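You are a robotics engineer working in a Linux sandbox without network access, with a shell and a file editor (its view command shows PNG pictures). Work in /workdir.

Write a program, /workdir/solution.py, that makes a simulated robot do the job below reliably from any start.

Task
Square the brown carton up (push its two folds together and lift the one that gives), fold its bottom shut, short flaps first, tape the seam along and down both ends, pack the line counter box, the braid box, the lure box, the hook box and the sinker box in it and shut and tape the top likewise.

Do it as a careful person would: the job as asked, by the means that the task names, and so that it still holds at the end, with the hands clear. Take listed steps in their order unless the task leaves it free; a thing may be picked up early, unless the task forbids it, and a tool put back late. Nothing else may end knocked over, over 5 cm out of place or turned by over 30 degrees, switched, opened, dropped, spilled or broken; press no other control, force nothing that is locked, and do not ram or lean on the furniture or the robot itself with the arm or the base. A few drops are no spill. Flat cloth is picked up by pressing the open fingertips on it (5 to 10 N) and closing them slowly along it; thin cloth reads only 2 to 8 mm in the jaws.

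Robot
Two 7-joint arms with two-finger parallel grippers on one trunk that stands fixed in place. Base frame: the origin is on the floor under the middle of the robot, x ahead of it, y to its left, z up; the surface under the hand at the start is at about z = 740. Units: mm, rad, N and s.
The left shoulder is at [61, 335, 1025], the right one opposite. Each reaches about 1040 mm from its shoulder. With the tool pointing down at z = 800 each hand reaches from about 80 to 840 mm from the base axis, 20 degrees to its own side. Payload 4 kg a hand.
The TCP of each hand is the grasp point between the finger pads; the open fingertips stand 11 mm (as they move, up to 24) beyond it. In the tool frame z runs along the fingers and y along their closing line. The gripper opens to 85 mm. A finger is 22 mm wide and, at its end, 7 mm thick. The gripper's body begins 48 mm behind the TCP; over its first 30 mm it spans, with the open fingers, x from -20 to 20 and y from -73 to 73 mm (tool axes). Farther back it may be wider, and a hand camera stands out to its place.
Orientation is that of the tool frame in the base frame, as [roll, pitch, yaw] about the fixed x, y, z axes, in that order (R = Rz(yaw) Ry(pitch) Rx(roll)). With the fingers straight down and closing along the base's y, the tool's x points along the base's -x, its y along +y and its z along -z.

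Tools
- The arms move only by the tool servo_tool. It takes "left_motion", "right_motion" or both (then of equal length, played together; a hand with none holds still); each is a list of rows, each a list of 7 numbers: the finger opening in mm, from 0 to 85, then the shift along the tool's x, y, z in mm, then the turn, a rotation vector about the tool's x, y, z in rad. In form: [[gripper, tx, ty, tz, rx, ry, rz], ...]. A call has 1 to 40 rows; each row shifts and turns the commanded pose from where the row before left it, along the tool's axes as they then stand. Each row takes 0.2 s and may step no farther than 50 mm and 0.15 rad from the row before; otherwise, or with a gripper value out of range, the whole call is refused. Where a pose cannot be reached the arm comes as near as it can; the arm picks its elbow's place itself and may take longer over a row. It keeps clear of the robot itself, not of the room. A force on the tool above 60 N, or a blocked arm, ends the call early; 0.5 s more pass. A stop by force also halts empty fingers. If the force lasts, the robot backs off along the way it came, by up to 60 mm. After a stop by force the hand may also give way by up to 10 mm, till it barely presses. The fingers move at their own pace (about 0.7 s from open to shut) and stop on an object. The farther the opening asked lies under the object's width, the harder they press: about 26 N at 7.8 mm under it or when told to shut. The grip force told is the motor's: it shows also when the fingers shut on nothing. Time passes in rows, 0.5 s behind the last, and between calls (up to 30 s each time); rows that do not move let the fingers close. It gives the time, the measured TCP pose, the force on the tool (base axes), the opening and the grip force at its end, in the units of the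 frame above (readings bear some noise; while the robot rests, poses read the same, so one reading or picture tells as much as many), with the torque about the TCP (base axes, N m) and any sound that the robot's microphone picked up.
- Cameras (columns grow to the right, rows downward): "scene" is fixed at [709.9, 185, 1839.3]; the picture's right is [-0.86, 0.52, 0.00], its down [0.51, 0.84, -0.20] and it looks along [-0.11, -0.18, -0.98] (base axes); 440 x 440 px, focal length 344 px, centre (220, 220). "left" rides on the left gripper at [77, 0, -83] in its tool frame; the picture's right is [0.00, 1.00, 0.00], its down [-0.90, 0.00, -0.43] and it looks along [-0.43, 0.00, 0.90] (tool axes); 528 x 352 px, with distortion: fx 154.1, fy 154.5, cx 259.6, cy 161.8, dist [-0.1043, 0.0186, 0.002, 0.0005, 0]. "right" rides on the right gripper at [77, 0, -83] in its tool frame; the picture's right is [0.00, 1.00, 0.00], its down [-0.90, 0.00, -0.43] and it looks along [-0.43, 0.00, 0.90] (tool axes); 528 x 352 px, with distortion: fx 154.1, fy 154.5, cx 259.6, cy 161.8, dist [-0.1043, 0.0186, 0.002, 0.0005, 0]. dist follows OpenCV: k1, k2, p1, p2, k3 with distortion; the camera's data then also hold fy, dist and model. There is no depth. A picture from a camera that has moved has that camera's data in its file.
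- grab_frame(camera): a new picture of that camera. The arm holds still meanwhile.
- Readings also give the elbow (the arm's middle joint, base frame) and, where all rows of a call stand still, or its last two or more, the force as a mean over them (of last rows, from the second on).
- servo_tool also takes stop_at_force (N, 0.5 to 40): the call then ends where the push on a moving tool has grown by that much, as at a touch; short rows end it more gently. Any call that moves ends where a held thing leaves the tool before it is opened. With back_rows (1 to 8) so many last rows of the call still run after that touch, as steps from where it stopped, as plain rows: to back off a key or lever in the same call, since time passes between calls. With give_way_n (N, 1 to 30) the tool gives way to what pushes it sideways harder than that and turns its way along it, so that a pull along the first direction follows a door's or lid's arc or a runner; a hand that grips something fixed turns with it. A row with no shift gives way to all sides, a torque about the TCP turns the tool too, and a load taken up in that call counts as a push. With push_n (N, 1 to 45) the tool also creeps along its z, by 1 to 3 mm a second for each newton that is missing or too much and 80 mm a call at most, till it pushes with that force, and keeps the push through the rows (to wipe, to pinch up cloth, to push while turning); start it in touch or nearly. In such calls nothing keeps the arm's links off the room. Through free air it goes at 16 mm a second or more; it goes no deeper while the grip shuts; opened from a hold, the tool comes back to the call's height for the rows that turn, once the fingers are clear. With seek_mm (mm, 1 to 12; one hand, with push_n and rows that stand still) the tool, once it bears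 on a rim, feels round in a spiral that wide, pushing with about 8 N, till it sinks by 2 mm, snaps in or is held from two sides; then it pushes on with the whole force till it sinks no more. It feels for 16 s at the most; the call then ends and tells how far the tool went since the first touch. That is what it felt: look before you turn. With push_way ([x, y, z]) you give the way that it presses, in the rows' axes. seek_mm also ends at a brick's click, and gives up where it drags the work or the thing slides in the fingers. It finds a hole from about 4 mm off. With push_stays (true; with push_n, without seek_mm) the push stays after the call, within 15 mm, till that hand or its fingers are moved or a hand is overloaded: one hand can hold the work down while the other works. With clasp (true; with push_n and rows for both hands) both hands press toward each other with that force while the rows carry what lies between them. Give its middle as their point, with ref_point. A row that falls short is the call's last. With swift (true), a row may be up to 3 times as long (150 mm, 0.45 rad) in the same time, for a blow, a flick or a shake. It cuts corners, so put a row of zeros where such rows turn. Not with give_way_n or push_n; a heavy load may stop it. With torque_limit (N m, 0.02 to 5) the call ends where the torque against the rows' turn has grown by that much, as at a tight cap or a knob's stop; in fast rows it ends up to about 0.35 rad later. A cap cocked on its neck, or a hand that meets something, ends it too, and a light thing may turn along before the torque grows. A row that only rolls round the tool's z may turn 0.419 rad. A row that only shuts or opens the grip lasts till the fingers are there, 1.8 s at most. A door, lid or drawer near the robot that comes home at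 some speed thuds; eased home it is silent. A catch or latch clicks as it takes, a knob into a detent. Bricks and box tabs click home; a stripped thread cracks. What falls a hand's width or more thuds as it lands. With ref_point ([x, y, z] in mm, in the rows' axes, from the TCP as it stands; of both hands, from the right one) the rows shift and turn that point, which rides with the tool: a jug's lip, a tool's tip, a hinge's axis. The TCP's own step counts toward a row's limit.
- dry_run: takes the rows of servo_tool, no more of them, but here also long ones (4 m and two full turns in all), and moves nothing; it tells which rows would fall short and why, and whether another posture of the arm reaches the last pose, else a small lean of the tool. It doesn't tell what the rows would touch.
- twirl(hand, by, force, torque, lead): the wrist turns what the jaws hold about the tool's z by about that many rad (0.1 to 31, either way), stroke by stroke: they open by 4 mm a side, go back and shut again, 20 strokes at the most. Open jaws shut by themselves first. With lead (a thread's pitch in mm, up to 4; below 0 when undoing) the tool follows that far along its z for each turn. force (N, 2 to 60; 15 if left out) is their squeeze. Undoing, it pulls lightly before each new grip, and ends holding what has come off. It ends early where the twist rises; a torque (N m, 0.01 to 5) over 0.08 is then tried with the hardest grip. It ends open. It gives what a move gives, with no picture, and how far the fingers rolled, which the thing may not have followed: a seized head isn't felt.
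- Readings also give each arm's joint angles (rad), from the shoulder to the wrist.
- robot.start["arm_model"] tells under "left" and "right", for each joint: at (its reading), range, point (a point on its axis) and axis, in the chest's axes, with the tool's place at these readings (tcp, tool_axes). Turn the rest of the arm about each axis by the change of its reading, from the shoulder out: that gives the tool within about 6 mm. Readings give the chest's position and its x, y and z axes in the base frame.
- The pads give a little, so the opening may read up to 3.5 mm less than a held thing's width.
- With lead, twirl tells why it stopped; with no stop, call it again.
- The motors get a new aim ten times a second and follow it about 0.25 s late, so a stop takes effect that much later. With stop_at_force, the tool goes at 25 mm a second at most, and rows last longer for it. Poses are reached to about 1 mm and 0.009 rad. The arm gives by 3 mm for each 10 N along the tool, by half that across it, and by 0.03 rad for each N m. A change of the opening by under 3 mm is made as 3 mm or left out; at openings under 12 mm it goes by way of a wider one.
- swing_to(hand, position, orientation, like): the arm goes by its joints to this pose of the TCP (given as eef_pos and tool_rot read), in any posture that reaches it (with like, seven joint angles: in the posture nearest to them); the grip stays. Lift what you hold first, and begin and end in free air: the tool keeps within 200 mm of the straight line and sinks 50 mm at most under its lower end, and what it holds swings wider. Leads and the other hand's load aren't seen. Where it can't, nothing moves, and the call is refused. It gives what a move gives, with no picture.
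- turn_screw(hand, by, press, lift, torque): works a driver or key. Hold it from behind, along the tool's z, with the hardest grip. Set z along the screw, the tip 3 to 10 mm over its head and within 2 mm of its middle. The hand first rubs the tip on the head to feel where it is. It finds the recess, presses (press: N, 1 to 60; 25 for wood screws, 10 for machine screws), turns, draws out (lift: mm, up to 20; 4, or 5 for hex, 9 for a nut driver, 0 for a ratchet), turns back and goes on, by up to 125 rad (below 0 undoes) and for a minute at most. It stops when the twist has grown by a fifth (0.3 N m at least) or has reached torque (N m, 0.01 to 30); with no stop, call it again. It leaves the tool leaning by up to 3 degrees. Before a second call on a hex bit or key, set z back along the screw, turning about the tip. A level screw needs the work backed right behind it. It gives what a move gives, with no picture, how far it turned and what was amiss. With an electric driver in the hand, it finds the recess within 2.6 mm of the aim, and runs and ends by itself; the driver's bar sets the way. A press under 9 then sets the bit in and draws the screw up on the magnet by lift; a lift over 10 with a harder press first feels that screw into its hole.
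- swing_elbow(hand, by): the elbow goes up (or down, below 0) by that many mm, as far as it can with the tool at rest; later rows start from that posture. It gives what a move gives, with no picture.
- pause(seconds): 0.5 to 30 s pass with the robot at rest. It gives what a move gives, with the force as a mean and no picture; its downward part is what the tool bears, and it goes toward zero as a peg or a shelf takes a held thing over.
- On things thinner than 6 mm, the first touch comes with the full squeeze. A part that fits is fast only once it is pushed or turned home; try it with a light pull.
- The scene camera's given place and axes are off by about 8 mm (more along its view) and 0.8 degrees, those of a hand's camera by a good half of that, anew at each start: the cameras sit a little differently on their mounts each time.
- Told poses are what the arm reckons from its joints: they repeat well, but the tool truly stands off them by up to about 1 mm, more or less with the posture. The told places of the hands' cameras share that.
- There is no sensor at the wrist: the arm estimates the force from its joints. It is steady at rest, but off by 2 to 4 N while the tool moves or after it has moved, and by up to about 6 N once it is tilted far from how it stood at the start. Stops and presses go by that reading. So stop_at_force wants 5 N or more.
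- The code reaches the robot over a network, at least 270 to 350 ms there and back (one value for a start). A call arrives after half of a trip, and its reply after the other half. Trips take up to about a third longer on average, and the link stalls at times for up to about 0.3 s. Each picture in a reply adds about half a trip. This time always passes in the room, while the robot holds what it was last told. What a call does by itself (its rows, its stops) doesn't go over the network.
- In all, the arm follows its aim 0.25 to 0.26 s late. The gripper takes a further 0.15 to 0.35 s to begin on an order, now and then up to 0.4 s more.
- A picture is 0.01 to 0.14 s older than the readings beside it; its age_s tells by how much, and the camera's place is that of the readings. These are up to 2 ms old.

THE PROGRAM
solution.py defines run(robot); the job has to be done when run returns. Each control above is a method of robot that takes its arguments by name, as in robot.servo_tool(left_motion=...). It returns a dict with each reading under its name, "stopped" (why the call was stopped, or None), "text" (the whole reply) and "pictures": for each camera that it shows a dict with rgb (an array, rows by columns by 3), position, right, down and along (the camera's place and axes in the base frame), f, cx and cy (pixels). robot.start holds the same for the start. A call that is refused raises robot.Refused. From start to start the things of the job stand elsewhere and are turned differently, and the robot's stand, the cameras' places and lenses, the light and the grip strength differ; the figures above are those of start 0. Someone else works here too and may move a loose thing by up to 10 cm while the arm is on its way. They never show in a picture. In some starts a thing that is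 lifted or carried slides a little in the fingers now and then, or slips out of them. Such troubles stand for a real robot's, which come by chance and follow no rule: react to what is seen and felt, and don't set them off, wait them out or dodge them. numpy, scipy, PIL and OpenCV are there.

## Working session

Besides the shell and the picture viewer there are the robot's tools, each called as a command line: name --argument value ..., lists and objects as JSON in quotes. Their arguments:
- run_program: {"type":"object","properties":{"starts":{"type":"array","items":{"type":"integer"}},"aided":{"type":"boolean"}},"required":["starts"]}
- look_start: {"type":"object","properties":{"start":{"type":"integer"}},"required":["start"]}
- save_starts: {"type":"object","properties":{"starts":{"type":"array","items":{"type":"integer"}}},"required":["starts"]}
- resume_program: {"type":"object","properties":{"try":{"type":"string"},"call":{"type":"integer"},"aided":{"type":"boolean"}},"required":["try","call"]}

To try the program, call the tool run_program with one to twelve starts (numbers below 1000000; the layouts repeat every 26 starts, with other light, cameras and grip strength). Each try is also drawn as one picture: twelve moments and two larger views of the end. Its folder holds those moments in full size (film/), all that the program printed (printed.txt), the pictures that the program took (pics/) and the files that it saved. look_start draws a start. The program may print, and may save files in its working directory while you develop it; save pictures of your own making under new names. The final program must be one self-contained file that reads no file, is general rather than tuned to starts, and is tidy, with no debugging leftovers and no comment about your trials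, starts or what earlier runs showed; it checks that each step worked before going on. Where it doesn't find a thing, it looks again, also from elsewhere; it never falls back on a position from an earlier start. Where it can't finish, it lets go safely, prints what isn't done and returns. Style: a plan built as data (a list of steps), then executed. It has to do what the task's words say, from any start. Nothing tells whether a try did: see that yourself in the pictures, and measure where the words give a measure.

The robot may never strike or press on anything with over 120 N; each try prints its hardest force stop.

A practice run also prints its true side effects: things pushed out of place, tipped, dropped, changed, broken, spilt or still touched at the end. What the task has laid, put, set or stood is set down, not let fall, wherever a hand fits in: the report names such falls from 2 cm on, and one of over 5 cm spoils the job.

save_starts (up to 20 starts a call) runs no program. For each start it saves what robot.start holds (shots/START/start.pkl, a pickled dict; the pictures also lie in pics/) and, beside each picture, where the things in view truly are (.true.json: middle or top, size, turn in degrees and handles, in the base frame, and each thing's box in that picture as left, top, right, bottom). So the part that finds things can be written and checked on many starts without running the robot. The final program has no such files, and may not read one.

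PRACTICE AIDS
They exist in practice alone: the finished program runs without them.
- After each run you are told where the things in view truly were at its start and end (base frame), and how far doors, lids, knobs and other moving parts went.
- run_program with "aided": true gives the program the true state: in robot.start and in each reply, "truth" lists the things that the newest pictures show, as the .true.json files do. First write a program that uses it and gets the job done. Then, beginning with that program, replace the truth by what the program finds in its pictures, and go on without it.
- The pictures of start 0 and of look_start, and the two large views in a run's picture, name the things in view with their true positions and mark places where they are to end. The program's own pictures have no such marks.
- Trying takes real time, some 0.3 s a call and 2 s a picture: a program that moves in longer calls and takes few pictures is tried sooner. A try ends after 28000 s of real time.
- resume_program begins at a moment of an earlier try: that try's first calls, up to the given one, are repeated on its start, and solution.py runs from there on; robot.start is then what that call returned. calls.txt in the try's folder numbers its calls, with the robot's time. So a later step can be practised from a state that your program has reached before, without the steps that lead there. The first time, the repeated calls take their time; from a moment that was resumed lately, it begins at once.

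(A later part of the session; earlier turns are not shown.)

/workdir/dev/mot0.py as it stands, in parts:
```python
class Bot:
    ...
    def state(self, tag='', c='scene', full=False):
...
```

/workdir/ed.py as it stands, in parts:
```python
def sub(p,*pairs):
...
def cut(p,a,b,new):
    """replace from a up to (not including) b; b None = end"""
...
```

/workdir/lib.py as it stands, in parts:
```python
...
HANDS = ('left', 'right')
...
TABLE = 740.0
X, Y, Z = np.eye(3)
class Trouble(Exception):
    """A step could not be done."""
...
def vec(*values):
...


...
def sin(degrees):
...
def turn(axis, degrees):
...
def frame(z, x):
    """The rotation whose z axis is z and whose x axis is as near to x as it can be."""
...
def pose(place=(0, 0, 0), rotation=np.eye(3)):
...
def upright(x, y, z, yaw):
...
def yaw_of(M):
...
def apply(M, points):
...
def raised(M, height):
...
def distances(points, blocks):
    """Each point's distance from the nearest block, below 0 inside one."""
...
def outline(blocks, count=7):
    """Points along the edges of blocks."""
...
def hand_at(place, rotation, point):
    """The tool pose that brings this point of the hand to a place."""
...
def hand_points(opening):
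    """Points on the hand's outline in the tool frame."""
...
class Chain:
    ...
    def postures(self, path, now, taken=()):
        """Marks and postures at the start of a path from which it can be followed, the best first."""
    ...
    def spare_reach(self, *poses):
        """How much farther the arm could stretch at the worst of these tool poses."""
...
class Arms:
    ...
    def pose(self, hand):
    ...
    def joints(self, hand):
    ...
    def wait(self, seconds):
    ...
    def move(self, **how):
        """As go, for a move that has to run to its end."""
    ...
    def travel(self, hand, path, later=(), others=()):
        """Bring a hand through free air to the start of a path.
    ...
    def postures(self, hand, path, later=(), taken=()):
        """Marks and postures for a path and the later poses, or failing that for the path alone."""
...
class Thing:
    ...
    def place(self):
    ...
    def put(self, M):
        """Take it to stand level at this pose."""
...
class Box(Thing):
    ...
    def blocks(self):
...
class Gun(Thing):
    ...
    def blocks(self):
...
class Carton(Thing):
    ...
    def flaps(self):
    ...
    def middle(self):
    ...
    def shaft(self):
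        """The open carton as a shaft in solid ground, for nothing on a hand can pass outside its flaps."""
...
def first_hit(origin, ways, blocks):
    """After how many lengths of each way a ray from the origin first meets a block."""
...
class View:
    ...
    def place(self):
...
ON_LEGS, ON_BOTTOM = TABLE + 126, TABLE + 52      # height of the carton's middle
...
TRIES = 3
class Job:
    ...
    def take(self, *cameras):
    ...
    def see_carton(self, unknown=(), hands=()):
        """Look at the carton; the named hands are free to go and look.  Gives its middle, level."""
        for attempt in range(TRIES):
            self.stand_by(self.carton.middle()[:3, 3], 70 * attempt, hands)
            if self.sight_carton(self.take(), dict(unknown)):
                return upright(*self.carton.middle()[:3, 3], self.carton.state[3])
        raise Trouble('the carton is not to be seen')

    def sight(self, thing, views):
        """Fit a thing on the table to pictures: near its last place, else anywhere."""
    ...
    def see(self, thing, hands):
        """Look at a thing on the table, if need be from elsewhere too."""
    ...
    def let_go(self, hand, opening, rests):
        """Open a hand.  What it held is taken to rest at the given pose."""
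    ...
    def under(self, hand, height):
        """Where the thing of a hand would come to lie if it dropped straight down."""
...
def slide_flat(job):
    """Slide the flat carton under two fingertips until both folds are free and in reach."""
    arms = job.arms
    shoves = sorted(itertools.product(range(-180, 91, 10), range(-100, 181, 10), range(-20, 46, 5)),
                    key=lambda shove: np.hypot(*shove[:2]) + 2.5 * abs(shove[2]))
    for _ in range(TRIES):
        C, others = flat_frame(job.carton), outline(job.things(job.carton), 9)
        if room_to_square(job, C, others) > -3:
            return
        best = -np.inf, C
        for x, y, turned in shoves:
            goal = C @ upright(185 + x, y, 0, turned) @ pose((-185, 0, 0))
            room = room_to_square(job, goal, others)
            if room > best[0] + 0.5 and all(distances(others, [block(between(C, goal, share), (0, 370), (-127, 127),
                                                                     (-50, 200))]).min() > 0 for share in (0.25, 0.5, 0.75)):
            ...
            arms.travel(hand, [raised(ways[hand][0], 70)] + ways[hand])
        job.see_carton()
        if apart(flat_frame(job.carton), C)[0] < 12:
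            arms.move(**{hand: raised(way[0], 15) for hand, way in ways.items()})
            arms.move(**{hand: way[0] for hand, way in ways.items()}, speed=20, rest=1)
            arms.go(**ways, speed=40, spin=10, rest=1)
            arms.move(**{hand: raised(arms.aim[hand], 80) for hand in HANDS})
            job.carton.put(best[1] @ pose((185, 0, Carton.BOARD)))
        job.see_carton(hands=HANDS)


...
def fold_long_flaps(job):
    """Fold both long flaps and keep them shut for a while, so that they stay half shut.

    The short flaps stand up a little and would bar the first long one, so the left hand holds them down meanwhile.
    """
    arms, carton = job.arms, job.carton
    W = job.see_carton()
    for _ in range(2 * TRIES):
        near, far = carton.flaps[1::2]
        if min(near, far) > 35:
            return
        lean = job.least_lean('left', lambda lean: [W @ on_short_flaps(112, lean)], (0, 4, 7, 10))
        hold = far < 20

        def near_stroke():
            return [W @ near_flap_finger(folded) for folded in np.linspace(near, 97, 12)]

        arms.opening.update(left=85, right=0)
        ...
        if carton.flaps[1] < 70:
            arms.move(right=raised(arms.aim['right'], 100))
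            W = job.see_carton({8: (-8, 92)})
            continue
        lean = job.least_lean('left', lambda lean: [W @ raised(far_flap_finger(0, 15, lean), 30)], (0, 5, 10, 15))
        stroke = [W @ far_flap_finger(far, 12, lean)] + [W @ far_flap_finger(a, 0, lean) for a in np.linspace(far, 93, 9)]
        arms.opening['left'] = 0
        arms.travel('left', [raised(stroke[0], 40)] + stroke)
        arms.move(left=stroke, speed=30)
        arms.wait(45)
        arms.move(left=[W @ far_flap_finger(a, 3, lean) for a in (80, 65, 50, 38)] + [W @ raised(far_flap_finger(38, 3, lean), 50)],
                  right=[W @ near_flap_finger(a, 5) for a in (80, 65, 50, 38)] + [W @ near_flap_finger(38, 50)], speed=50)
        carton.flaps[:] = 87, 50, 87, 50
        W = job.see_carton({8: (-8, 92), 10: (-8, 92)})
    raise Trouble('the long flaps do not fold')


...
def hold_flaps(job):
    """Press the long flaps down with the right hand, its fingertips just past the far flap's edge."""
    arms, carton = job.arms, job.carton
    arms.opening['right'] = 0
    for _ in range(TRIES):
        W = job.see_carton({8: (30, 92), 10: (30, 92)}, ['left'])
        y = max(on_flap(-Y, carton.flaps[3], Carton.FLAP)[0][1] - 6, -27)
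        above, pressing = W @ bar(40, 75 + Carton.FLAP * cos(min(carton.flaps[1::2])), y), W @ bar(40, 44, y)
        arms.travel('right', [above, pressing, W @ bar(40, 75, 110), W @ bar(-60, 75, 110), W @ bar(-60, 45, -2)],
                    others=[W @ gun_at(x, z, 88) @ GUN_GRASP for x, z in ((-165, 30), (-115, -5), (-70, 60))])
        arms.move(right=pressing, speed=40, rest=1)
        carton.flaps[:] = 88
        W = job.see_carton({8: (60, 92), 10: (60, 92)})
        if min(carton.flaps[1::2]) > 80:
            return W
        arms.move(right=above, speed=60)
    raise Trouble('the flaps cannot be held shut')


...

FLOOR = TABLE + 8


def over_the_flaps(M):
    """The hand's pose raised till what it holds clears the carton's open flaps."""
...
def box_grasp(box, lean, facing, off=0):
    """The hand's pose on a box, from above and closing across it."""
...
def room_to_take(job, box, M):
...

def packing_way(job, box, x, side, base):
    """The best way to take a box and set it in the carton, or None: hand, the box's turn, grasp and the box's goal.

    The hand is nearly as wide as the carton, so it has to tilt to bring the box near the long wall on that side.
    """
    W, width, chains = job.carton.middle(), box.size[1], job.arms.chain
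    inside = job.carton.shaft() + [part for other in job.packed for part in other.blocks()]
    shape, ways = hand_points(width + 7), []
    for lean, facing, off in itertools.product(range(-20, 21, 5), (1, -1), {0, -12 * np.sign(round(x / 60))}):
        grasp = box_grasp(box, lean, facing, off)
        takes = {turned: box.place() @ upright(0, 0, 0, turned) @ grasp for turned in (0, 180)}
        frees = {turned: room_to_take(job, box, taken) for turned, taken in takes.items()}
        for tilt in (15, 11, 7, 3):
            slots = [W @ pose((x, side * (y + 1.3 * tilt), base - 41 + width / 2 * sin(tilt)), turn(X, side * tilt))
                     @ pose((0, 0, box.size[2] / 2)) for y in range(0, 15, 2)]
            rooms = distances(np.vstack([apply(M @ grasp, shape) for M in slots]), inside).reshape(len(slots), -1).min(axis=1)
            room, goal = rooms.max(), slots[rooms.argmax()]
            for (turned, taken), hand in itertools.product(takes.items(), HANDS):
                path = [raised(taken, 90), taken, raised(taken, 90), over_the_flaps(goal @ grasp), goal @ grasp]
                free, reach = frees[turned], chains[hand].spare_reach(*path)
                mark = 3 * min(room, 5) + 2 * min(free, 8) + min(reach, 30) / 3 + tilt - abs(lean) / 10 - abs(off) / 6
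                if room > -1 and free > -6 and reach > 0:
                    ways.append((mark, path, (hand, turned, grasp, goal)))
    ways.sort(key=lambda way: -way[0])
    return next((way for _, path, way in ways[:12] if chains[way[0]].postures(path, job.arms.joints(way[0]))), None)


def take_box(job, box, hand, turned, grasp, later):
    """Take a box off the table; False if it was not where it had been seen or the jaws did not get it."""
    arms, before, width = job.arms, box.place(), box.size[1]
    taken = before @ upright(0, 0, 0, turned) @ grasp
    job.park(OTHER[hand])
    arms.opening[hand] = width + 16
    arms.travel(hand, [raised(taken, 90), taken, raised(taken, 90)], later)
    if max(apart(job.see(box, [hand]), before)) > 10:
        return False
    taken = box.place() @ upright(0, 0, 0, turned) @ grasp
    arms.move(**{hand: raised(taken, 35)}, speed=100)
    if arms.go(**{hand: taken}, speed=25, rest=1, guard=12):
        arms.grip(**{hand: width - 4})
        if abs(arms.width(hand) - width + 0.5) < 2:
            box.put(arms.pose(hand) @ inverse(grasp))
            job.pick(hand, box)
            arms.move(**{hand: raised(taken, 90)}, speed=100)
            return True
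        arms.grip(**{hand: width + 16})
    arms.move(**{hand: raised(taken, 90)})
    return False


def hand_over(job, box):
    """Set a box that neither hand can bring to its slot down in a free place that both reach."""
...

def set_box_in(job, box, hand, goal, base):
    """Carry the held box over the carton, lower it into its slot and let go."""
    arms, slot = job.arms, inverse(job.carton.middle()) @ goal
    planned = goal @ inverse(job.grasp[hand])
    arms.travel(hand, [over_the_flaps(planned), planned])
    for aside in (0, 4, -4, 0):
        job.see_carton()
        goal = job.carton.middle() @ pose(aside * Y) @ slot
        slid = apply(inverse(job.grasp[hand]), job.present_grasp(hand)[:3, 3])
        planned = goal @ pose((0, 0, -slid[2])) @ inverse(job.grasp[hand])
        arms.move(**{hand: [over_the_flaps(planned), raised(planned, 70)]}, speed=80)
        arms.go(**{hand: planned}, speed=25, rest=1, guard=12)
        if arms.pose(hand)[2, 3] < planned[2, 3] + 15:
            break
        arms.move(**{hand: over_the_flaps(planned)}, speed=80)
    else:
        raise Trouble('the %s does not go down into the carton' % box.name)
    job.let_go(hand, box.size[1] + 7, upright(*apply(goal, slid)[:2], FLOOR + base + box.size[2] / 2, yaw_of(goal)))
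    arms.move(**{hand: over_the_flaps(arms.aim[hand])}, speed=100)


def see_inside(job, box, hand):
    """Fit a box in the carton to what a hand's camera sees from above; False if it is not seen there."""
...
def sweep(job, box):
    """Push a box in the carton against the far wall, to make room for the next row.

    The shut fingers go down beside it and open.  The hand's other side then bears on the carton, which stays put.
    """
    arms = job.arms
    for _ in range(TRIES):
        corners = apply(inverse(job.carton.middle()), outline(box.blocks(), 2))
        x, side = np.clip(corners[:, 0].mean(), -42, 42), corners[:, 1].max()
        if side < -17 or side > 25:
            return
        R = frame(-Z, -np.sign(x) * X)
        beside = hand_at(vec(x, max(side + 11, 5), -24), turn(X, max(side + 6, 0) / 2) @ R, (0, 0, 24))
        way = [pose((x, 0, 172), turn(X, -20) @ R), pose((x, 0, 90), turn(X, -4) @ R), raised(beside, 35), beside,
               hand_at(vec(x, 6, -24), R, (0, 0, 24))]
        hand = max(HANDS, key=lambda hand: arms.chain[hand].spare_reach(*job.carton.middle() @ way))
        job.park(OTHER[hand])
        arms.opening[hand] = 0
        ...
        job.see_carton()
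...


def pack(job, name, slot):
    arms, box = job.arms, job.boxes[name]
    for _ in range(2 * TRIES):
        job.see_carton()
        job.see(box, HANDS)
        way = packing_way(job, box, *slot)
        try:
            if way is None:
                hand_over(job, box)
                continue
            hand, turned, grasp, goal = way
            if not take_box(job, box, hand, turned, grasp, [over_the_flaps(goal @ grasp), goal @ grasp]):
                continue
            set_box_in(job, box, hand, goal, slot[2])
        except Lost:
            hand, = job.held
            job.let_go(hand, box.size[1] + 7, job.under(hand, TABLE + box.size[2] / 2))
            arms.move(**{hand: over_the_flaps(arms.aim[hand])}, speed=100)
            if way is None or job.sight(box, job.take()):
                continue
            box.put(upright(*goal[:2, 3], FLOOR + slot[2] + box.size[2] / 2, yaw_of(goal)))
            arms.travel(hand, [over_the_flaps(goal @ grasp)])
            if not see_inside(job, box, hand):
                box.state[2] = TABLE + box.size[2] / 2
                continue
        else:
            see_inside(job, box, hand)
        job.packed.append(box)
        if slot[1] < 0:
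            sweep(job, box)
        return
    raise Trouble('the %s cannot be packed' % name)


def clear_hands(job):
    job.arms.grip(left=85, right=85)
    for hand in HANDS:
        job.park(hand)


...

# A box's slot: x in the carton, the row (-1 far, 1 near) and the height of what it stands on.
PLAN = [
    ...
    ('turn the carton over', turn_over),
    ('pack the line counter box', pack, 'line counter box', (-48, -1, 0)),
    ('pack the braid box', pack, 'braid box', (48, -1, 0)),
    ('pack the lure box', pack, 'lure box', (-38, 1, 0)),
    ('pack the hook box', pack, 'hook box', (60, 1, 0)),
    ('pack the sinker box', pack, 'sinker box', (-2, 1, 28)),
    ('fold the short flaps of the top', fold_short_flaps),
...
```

```bash
cd /workdir; cat > /tmp/e.py <<'P'
from ed import *
sub('src/70_shut.py',("if min(near, far) > 35:","if min(near, far) > 46:"),
("""        arms.move(left=stroke, speed=30)
        arms.wait(45)
""","""        arms.move(right=raised(arms.aim['right'], -7), speed=20)      # pins the carton to the table
        arms.move(left=stroke, speed=30)
        arms.wait(45)
"""),
("""        carton.flaps[:] = 88
        W = job.see_carton({8: (60, 92), 10: (60, 92)})""","""        carton.flaps[:] = 88
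        W = job.see_carton({8: (30, 92), 10: (30, 92)})"""))
sub('src/60_square.py',("""        job.see_carton(hands=HANDS)
    raise Trouble('the carton does not stand""","""        job.see_carton({6: (78, 100)}, HANDS)
    raise Trouble('the carton does not stand"""))
cut('src/80_pack.py','def packing_way(','def take_box(','''def slot_pose(job, box, x, y, tilt):
    """A tilted box in the carton with its lowest edge just over the floor, or over the box that lies there."""
    W = job.carton.middle()
    below = first_hit(apply(W, (x, y, 100)), -Z[None], [part for other in job.packed for part in other.blocks()])[0]
    base = max(100 - below, FLOOR - ON_BOTTOM)
    return W @ pose((x, y, base + 3 + box.size[1] / 2 * abs(sin(tilt))), turn(X, tilt)) @ pose((0, 0, box.size[2] / 2))


def packing_way(job, box, x, side):
    """The best way to take a box and set it in the carton, or None: hand, the box's turn, grasp and the box's goal.

    The hand is nearly as wide as the carton, so it has to tilt to bring the box near the long wall on that side.
    """
    inside = job.carton.shaft() + [part for other in job.packed for part in other.blocks()]
    slots = {tilt: [slot_pose(job, box, x, side * (y + 1.3 * tilt), side * tilt) for y in range(0, 15, 2)]
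             for tilt in (15, 11, 7, 3)}
    chains, ways = job.arms.chain, []
    for lean, facing, off in itertools.product(range(-20, 21, 5), (1, -1), {0, -12 * np.sign(round(x / 60))}):
        grasp = box_grasp(box, lean, facing, off)
        shape = np.vstack([apply(grasp, hand_points(box.size[1] + 7)), outline([(pose(3 * Z), box.size / 2)], 9)])
        takes = {turned: box.place() @ upright(0, 0, 0, turned) @ grasp for turned in (0, 180)}
        frees = {turned: room_to_take(job, box, taken) for turned, taken in takes.items()}
        for tilt, goals in slots.items():
            rooms = distances(np.vstack([apply(M, shape) for M in goals]), inside).reshape(len(goals), -1).min(axis=1)
            room, goal = rooms.max(), goals[rooms.argmax()]
            for (turned, taken), hand in itertools.product(takes.items(), HANDS):
                path = [raised(taken, 90), taken, raised(taken, 90), over_the_flaps(goal @ grasp), goal @ grasp]
                free, reach = frees[turned], chains[hand].spare_reach(*path)
                mark = 3 * min(room, 5) + 2 * min(free, 8) + min(reach, 30) / 3 + tilt - abs(lean) / 10 - abs(off) / 6
                if room > 0 and free > -6 and reach > 0:
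                    ways.append((mark, path, (hand, turned, grasp, goal)))
    ways.sort(key=lambda way: -way[0])
    return next((way for _, path, way in ways[:12] if chains[way[0]].postures(path, job.arms.joints(way[0]))), None)


''')
sub('src/80_pack.py',("def set_box_in(job, box, hand, goal, base):","def laid_flat(box, goal):\n    \"\"\"Where a box comes to lie that is let go at a goal.\"\"\"\n    lowest = outline([(goal, box.size / 2)], 2)[:, 2].min()\n    return upright(*goal[:2, 3], lowest - 3 + box.size[2] / 2, yaw_of(goal))\n\n\ndef set_box_in(job, box, hand, goal):"),
("planned[2, 3] + 15:","planned[2, 3] + 8:"),
("upright(*apply(goal, slid)[:2], FLOOR + base + box.size[2] / 2, yaw_of(goal)))","laid_flat(box, goal @ pose(slid[0] * X)))"),
("""    for _ in range(TRIES):
        corners = apply(""","""    for attempt in range(TRIES):
        corners = apply("""),
("""        R = frame(-Z, -np.sign(x) * X)
        beside = hand_at(vec(x, max(side + 11, 5), -24), turn(X, max(side + 6, 0) / 2) @ R, (0, 0, 24))
""","""        R, y = frame(-Z, -np.sign(x) * X), max(side + 16 + 4 * attempt, 6)
        beside = hand_at(vec(x, y, -22), turn(X, (y - 6) / 1.8) @ R, (0, 0, 24))
"""),("hand_at(vec(x, 6, -24), R, (0, 0, 24))]","hand_at(vec(x, 6, -22), R, (0, 0, 24))]"))
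cut('src/80_pack.py','def pack(job','def clear_hands(','''def pack(job, name, slot):
    """Pack a box in its slot, or if that is not free in another one."""
    arms, box = job.arms, job.boxes[name]
    slots = [slot]
    for _ in range(2 * TRIES):
        job.see_carton()
        job.see(box, HANDS)
        way = next(filter(None, (packing_way(job, box, *slot) for slot in slots)), None)
        try:
            if way is None:
                slots = [slot] + SPARE_SLOTS
                hand_over(job, box)
                continue
            hand, turned, grasp, goal = way
            if not take_box(job, box, hand, turned, grasp, [over_the_flaps(goal @ grasp), goal @ grasp]):
                continue
            set_box_in(job, box, hand, goal)
            see_inside(job, box, hand)
        except Lost:
            hand, = job.held
            job.let_go(hand, box.size[1] + 7, job.under(hand, TABLE + box.size[2] / 2))
            arms.move(**{hand: over_the_flaps(arms.aim[hand])}, speed=100)
            if way is None or job.sight(box, job.take()):
                continue
            box.put(laid_flat(box, goal))
            arms.travel(hand, [over_the_flaps(goal @ grasp)])
            if not see_inside(job, box, hand):
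                box.state[2] = TABLE + box.size[2] / 2
                continue
        job.packed.append(box)
        if slot[1] < 0:
            sweep(job, box)
        return
    raise Trouble('the %s cannot be packed' % name)


''')
sub('src/80_pack.py',("FLOOR = TABLE + 8\n","FLOOR = TABLE + 8\nSPARE_SLOTS = [(x, side) for x in (0, 15, -15, 60, -50) for side in (1, -1)]\n"))
sub('src/90_plan.py',("# A box's slot: x in the carton, the row (-1 far, 1 near) and the height of what it stands on.","# A box's slot is its x in the carton and its row: -1 is the far one, 1 the near one."),
("(-48, -1, 0)","(-48, -1)"),("(48, -1, 0)","(48, -1)"),("(-38, 1, 0)","(-38, 1)"),("(60, 1, 0)","(60, 1)"),("(-2, 1, 28)","(-2, 1)"))
P
python /tmp/e.py; cat src/*.py > lib.py; python fake.py 1 16 21 | cut -c1-200; ./mk.sh dev
```

```text
1 r-15/0 l-11/0 l11/-10 l15/0 l15/-15 [620.  70.  90.] [630.  90.  95.] slide [-26.  43.   5.] r8 gun [0. 0. 0.] [620.  70.  90.] [630.  90.  95.] sw 19 17s 4 stand_up limit q7 4;
16 r-15/0 l-11/10 r7/10 l11/0 l15/-20 [600.  30.  80.] [630.  70.  90.] slide [0. 0. 5.] r9 gun [-64.  39.  21.] [600.  30.  80.] [630.  70.  90.] sw 33 20s 13 take_box limit q7 4; 16 run_tape limit q
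21 r-15/0 l-11/0 l11/-15 l11/10 l15/-20 [660.  70.  95.]0:-1 [640.  70.  90.]0:-14 slide [-17. -25.   5.] r-5 gun [-62.  42.  22.] [660.  70.  95.] [640.  70.  90.] sw 42 28s
```

```bash
cd /workdir && ls && wc -l src/* solution.py
```

```text
__pycache__
all.sh
an.py
bak
build.sh
dbg.py
dev
ed.py
fake.py
g1.py
layouts.pkl
lg.sh
lib.py
lk.py
mk.sh
mont.py
old_solution.py
pics
plotl.py
res.py
runs
rv.py
shots
solution.py
src
start0
t_flat.py
t_lines.py
t_see.py
t_spot.py
tools.py
v
v.png
z.py
   133 src/10_geometry.py
   348 src/20_arms.py
   124 src/30_things.py
   275 src/40_sight.py
   222 src/50_job.py
   197 src/60_square.py
   401 src/70_shut.py
   213 src/80_pack.py
    54 src/90_plan.py
  2085 solution.py
  4052 total
```

```bash
cd /workdir && cat src/90_plan* && cat mk.sh && cat an.py
```

```text
# ---------------------------------------------------------------- the plan

# A box's slot is its x in the carton and its row: -1 is the far one, 1 the near one.
PLAN = [
    ('look round', look_round),
    ('slide the flat carton to a free place', slide_flat),
    ('bring the tape gun within reach', draw_gun_near),
    ('square the carton up', square_up),
    ('stand the carton bottom up', stand_up),
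    ('fold the short flaps of the bottom', fold_short_flaps),
    ('fold the long flaps of the bottom', fold_long_flaps),
    ('tape the bottom', tape_seam),
    ('turn the carton over', turn_over),
    ('pack the line counter box', pack, 'line counter box', (-48, -1)),
    ('pack the braid box', pack, 'braid box', (48, -1)),
    ('pack the lure box', pack, 'lure box', (-38, 1)),
    ('pack the hook box', pack, 'hook box', (60, 1)),
    ('pack the sinker box', pack, 'sinker box', (-2, 1)),
    ('fold the short flaps of the top', fold_short_flaps),
    ('fold the long flaps of the top', fold_long_flaps),
    ('tape the top', tape_seam),
    ('push the tape gun back to its place', push_gun_home),
    ('take the hands away', clear_hands),
]


def give_up(job):
    """Set down what is held and draw the hands back, as far as that can be done."""
    arms = job.arms
    for hand in HANDS:
        try:
            if job.held.get(hand) is job.gun:
                lay_gun_down(job)
            elif hand in job.held:
                arms.go(**{hand: raised(arms.aim[hand], TABLE - arms.aim[hand][2, 3])}, speed=25, guard=8)
                job.let_go(hand, min(arms.width(hand) + 10, 85), job.under(hand, job.held[hand].state[2]))
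            arms.go(**{hand: arms.aim[hand] @ pose((0, 0, -100))}, speed=25, guard=15)
            job.park(hand)
        except (Trouble, job.robot.Refused) as trouble:
            print('The %s hand stays where it is: %s.' % (hand, trouble))


def run(robot):
    job = Job(robot)
    for number, (_, step, *details) in enumerate(PLAN):
        try:
            step(job, *details)
        except (Trouble, robot.Refused) as trouble:
            print('Stopped: %s.  Not done: %s.' % (trouble, '; '.join(entry[0] for entry in PLAN[number:])))
            give_up(job)
            return
    print('The carton is packed and taped.')
#!/bin/bash
# mk.sh: final; mk.sh dev [exp.py]: with the shim
cd /workdir
if [ "$1" = dev ]; then shift
{ cat src/*.py; python3 - <<'P'
import pickle
d=pickle.load(open('/workdir/shots/0/start.pkl','rb'))
print('\nSTART0 =',{k:d[k] for k in ('arm_model','chest position','chest axes')})
P
cat dev/shim.py "$@"; } > solution.py
else cat src/*.py > solution.py; fi
cat src/*.py > lib.py
python3 -m py_compile solution.py
# an.py run...: the oddities of runs
import sys,re,glob
for r in sys.argv[1:]:
  for d in sorted(glob.glob(f'runs/{r}*')):
    print('##',d[5:],open(d+'/printed.txt').read().strip().split('\n')[-1][:100]); step=0; T={}; t=0; out=[]; ref={}
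    for l in open(d+'/log.txt'):
        l=re.sub(r' q\[[^]]*\]','',l.rstrip()).replace(' servo','').replace('stopped in ','').replace('the force on the tool changed','force').replace(' g0.0','')
        if l.startswith('===='): step=int(l.split()[1]); T[step]=t; continue
        m=re.match(r'\d+ (\d+)s',l)
        if m: t=int(m.group(1))
        F=[sum(int(x)**2 for x in f)**.5 for f in re.findall(r' F (-?\d+) (-?\d+) (-?\d+)',l)]
        if 'REFUSED' in l or ' dry ' in l: ref[step]=ref.get(step,0)+1; continue
        e=re.search(r'SEE (?!carton|held).*err \[([^]]*)\]',l); big=e and max(abs(float(x)) for x in e.group(1).split()[:4])>5
        c=re.search(r'SEE carton.*err \[([^]]*)\]',l); badc=c and (max(abs(float(x)) for x in c.group(1).split())>4 or 'BAD' in l and step not in (7,16))
        if 'STOP' in l or badc or big or 'FAIL' in l or 'False' in l or 'thud' in l or 'out of reach' in l or (F and max(F)>(26 if step==3 else 17)) or re.search(r'SEE held #\d+ [a-z ]+ None',l): out.append('%d| %s'%(step,l.strip()[:135]))
    k=sorted(T); print('  secs',' '.join('%d:%d'%(a,(T[b] if b else t)-T[a]) for a,b in zip(k,k[1:]+[None])),'refused',ref)
    print('\n'.join(out[:14]+(['...']+out[-3:] if len(out)>17 else out[14:])))
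```

run_program --starts '[2,11,21,5]' --aided true

```text
start 2: the program ran to its end; ended at 1285 s after 592 calls; force stops 0; side effects: none; picture: runs/045_start2/film.png
truly, at the start (base frame, mm): line counter box middle [602.0, -220.0, 760.0], turned 145.0 degrees; brown carton inside top [688.0, 91.0, 818.0], turned -165.0 degrees; braid box middle [455.0, -205.0, 758.0], turned 139.0 degrees; lure box middle [347.0, -116.0, 754.0], turned -54.0 degrees; hook box middle [671.0, -170.0, 752.0], turned 112.0 degrees; sinker box middle [396.0, -31.0, 754.0], turned 51.0 degrees; brown carton back bottom flap middle [531.0, 96.0, 751.0], turned to 0.0 degrees (shut 90.0, open 0.0); brown carton back wall middle [554.0, 10.0, 751.0], turned to 178.0 degrees (shut 90.0, open 0.0); brown carton front bottom flap middle [676.0, 134.0, 742.0], turned to 0.0 degrees (shut 90.0, open 0.0); brown carton left bottom flap middle [711.0, 139.0, 748.0], turned to 0.0 degrees (shut 90.0, open 0.0); brown carton left wall middle [733.0, 57.0, 748.0], turned to 2.0 degrees (shut 90.0, open 0.0); brown carton back top flap middle [576.0, -76.0, 751.0], turned to 0.0 degrees (shut 90.0, open 0.0); brown carton front top flap middle [721.0, -38.0, 742.0], turned to 0.0 degrees (shut 90.0, open 0.0); brown carton left top flap middle [754.0, -26.0, 748.0], turned to 0.0 degrees (shut 90.0, open 0.0)
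truly, at the end (base frame, mm): brown carton middle [705.0, 74.0, 792.0], turned -92.0 degrees
truly, parts that move: brown carton back bottom flap turns from 90 (shut) to 0 (open) degrees: 0 at the start, -2.6 to 90.3 on the way, 90 at the end; brown carton back wall turns from 90 (shut) to 0 (open) degrees: 178 at the start, 45 to 178 on the way, 92.5 at the end; brown carton front bottom flap turns from 90 (shut) to 0 (open) degrees: 0 at the start, 0 to 90.4 on the way, 90 at the end; brown carton left bottom flap turns from 90 (shut) to 0 (open) degrees: 0 at the start, 0 to 133.8 on the way, 89.7 at the end; brown carton left wall turns from 90 (shut) to 0 (open) degrees: 2 at the start, 2 to 135 on the way, 87.5 at the end; brown carton back top flap turns from 90 (shut) to 0 (open) degrees: 0 at the start, -4.6 to 90.3 on the way, 90.2 at the end; brown carton front top flap turns from 90 (shut) to 0 (open) degrees: 0 at the start, -2.7 to 90.3 on the way, 90.3 at the end; brown carton left top flap turns from 90 (shut) to 0 (open) degrees: 0 at the start, 0 to 132.8 on the way, 90 at the end
done 18

start 11: the program ran to its end; ended at 262 s after 109 calls; force stops 0; side effects: none; picture: runs/045_start11/film.png
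truly, at the start (base frame, mm): line counter box middle [621.0, -297.0, 760.0], turned -73.0 degrees; brown carton inside top [709.0, 170.0, 818.0], turned -140.0 degrees; braid box middle [675.0, -180.0, 758.0], turned -44.0 degrees; lure box middle [551.0, -141.0, 754.0], turned -142.0 degrees; hook box middle [462.0, -108.0, 752.0], turned -120.0 degrees; sinker box middle [440.0, -23.0, 754.0], turned 41.0 degrees; brown carton back bottom flap middle [566.0, 108.0, 751.0], turned to 0.0 degrees (shut 90.0, open 0.0); brown carton front bottom flap middle [681.0, 204.0, 742.0], turned to 0.0 degrees (shut 90.0, open 0.0); brown carton back wall middle [622.0, 40.0, 751.0], turned to 178.0 degrees (shut 90.0, open 0.0); brown carton left bottom flap middle [710.0, 223.0, 748.0], turned to 0.0 degrees (shut 90.0, open 0.0); brown carton left wall middle [765.0, 158.0, 748.0], turned to 2.0 degrees (shut 90.0, open 0.0); brown carton back top flap middle [679.0, -29.0, 751.0], turned to 0.0 degrees (shut 90.0, open 0.0); brown carton front top flap middle [794.0, 67.0, 742.0], turned to 0.0 degrees (shut 90.0, open 0.0); brown carton left top flap middle [819.0, 92.0, 748.0], turned to 0.0 degrees (shut 90.0, open 0.0)
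truly, at the end (base frame, mm): brown carton middle [590.0, 69.0, 742.0], turned -120.0 degrees; line counter box middle [621.0, -297.0, 760.0], turned -73.0 degrees; brown carton inside top [551.0, 92.0, 818.0], turned -120.0 degrees; braid box middle [675.0, -180.0, 758.0], turned -44.0 degrees; lure box middle [551.0, -141.0, 754.0], turned -142.0 degrees; hook box middle [462.0, -108.0, 752.0], turned -120.0 degrees; sinker box middle [438.0, -25.0, 754.0], turned 42.0 degrees; brown carton left bottom flap middle [558.0, 183.0, 813.0], turned to 1.6 degrees (shut 90.0, open 0.0); brown carton back bottom flap middle [484.0, 65.0, 884.0], turned to -0.0 degrees (shut 90.0, open 0.0); brown carton left wall middle [632.0, 141.0, 814.0], turned to 67.6 degrees (shut 90.0, open 0.0); brown carton front bottom flap middle [513.0, 114.0, 742.0], turned to 0.0 degrees (shut 90.0, open 0.0); brown carton back wall middle [561.0, 20.0, 884.0], turned to 112.4 degrees (shut 90.0, open 0.0); brown carton left top flap middle [705.0, 98.0, 814.0], turned to -0.0 degrees (shut 90.0, open 0.0); brown carton right bottom flap middle [446.0, -8.0, 812.0], turned to 1.3 degrees (shut 90.0, open 0.0); brown carton back top flap middle [638.0, -25.0, 884.0], turned to -0.0 degrees (shut 90.0, open 0.0); brown carton right wall middle [519.0, -52.0, 812.0], turned to 67.6 degrees (shut 90.0, open 0.0)
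truly, parts that move: brown carton back bottom flap turns from 90 (shut) to 0 (open) degrees: 0 at the start, 0 to 0 on the way, -0 at the end; brown carton front bottom flap turns from 90 (shut) to 0 (open) degrees: 0 at the start, 0 to 0 on the way, 0 at the end; brown carton back wall turns from 90 (shut) to 0 (open) degrees: 178 at the start, 45 to 178 on the way, 112.4 at the end; brown carton left bottom flap turns from 90 (shut) to 0 (open) degrees: 0 at the start, 0 to 1.6 on the way, 1.6 at the end; brown carton left wall turns from 90 (shut) to 0 (open) degrees: 2 at the start, 2 to 135 on the way, 67.6 at the end; brown carton back top flap turns from 90 (shut) to 0 (open) degrees: 0 at the start, 0 to 0 on the way, -0 at the end; brown carton front top flap turns from 90 (shut) to 0 (open) degrees: 0 at the start, 0 to 0.1 on the way, 0.1 at the end; brown carton left top flap turns from 90 (shut) to 0 (open) degrees: 0 at the start, 0 to 0 on the way, -0 at the end
FAILED step 4 Trouble('the carton is not to be seen')

start 21: the program ran to its end; ended at 98 s after 49 calls; force stops 0; side effects: none; picture: runs/045_start21/film.png
truly, at the start (base frame, mm): line counter box middle [712.0, -216.0, 760.0], turned -172.0 degrees; brown carton inside top [706.0, 228.0, 818.0], turned -124.0 degrees; braid box middle [526.0, -150.0, 758.0], turned -156.0 degrees; lure box middle [412.0, -72.0, 754.0], turned -46.0 degrees; hook box middle [656.0, -125.0, 752.0], turned -61.0 degrees; sinker box middle [475.0, -24.0, 754.0], turned 46.0 degrees; brown carton back bottom flap middle [586.0, 127.0, 751.0], turned to 0.0 degrees (shut 90.0, open 0.0); brown carton back wall middle [660.0, 78.0, 751.0], turned to 178.0 degrees (shut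 90.0, open 0.0); brown carton front bottom flap middle [670.0, 252.0, 742.0], turned to 0.0 degrees (shut 90.0, open 0.0); brown carton back top flap middle [734.0, 29.0, 751.0], turned to 0.0 degrees (shut 90.0, open 0.0); brown carton left bottom flap middle [692.0, 279.0, 748.0], turned to 0.0 degrees (shut 90.0, open 0.0); brown carton left wall middle [763.0, 232.0, 748.0], turned to 2.0 degrees (shut 90.0, open 0.0)
truly, at the end (base frame, mm): line counter box middle [712.0, -216.0, 760.0], turned -172.0 degrees; brown carton inside top [706.0, 228.0, 818.0], turned -124.0 degrees; braid box middle [526.0, -150.0, 758.0], turned -156.0 degrees; lure box middle [412.0, -72.0, 754.0], turned -46.0 degrees; hook box middle [656.0, -125.0, 752.0], turned -61.0 degrees; sinker box middle [475.0, -24.0, 754.0], turned 46.0 degrees; brown carton back bottom flap middle [586.0, 127.0, 751.0], turned to 0.0 degrees (shut 90.0, open 0.0); brown carton back wall middle [660.0, 78.0, 751.0], turned to 178.0 degrees (shut 90.0, open 0.0); brown carton front bottom flap middle [670.0, 252.0, 742.0], turned to 0.0 degrees (shut 90.0, open 0.0); brown carton back top flap middle [734.0, 29.0, 751.0], turned to 0.0 degrees (shut 90.0, open 0.0)
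truly, parts that move: brown carton back bottom flap turns from 90 (shut) to 0 (open) degrees: 0 at the start, 0 to 0 on the way, 0 at the end; brown carton back wall turns from 90 (shut) to 0 (open) degrees: 178 at the start, 178 to 178 on the way, 178 at the end; brown carton front bottom flap turns from 90 (shut) to 0 (open) degrees: 0 at the start, 0 to 0 on the way, 0 at the end; brown carton back top flap turns from 90 (shut) to 0 (open) degrees: 0 at the start, 0 to 0 on the way, 0 at the end; brown carton left bottom flap turns from 90 (shut) to 0 (open) degrees: 0 at the start, 0 to 0 on the way, 0 at the end; brown carton left wall turns from 90 (shut) to 0 (open) degrees: 2 at the start, 2 to 2 on the way, 2 at the end; brown carton left top flap turns from 90 (shut) to 0 (open) degrees: 0 at the start, 0 to 0 on the way, 0 at the end; brown carton front top flap turns from 90 (shut) to 0 (open) degrees: 0 at the start, 0 to 0 on the way, 0 at the end
FAILED step 0 Trouble('the right arm finds no way to [ 357. -242.  977.]')

start 5: the program ran to its end; ended at 1225 s after 559 calls; force stops 0; side effects: none; picture: runs/045_start5/film.png
truly, at the start (base frame, mm): line counter box middle [491.0, -165.0, 760.0], turned -22.0 degrees; brown carton inside top [608.0, 260.0, 818.0], turned -117.0 degrees; braid box middle [612.0, -109.0, 758.0], turned -58.0 degrees; lure box middle [459.0, -55.0, 754.0], turned -132.0 degrees; hook box middle [386.0, -27.0, 752.0], turned -150.0 degrees; sinker box middle [311.0, 44.0, 754.0], turned -143.0 degrees; brown carton front bottom flap middle [568.0, 281.0, 742.0], turned to 0.0 degrees (shut 90.0, open 0.0); brown carton left bottom flap middle [588.0, 310.0, 748.0], turned to 0.0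 degrees (shut 90.0, open 0.0); brown carton back bottom flap middle [499.0, 148.0, 751.0], turned to 0.0 degrees (shut 90.0, open 0.0); brown carton left wall middle [663.0, 271.0, 748.0], turned to 2.0 degrees (shut 90.0, open 0.0); brown carton back wall middle [578.0, 107.0, 751.0], turned to 178.0 degrees (shut 90.0, open 0.0); brown carton back top flap middle [657.0, 66.0, 751.0], turned to 0.0 degrees (shut 90.0, open 0.0); brown carton left top flap middle [739.0, 232.0, 748.0], turned to 0.0 degrees (shut 90.0, open 0.0); brown carton front top flap middle [726.0, 199.0, 742.0], turned to 0.0 degrees (shut 90.0, open 0.0)
truly, at the end (base frame, mm): brown carton middle [697.0, 154.0, 792.0], turned -78.0 degrees; brown carton left wall middle [598.0, 244.0, 792.0], turned to 87.7 degrees (shut 90.0, open 0.0); brown carton left top flap middle [608.0, 207.0, 839.0], turned to 90.0 degrees (shut 90.0, open 0.0)
truly, parts that move: brown carton front bottom flap turns from 90 (shut) to 0 (open) degrees: 0 at the start, 0 to 90.5 on the way, 90 at the end; brown carton left bottom flap turns from 90 (shut) to 0 (open) degrees: 0 at the start, 0 to 132.6 on the way, 89.7 at the end; brown carton back bottom flap turns from 90 (shut) to 0 (open) degrees: 0 at the start, -2.5 to 90.3 on the way, 90 at the end; brown carton left wall turns from 90 (shut) to 0 (open) degrees: 2 at the start, 2 to 135 on the way, 87.7 at the end; brown carton back wall turns from 90 (shut) to 0 (open) degrees: 178 at the start, 45 to 178 on the way, 92.3 at the end; brown carton back top flap turns from 90 (shut) to 0 (open) degrees: 0 at the start, -4.7 to 90.4 on the way, 90.2 at the end; brown carton left top flap turns from 90 (shut) to 0 (open) degrees: 0 at the start,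 0 to 132.6 on the way, 90 at the end; brown carton front top flap turns from 90 (shut) to 0 (open) degrees: 0 at the start, -0.9 to 90.3 on the way, 90.3 at the end
done 18
```

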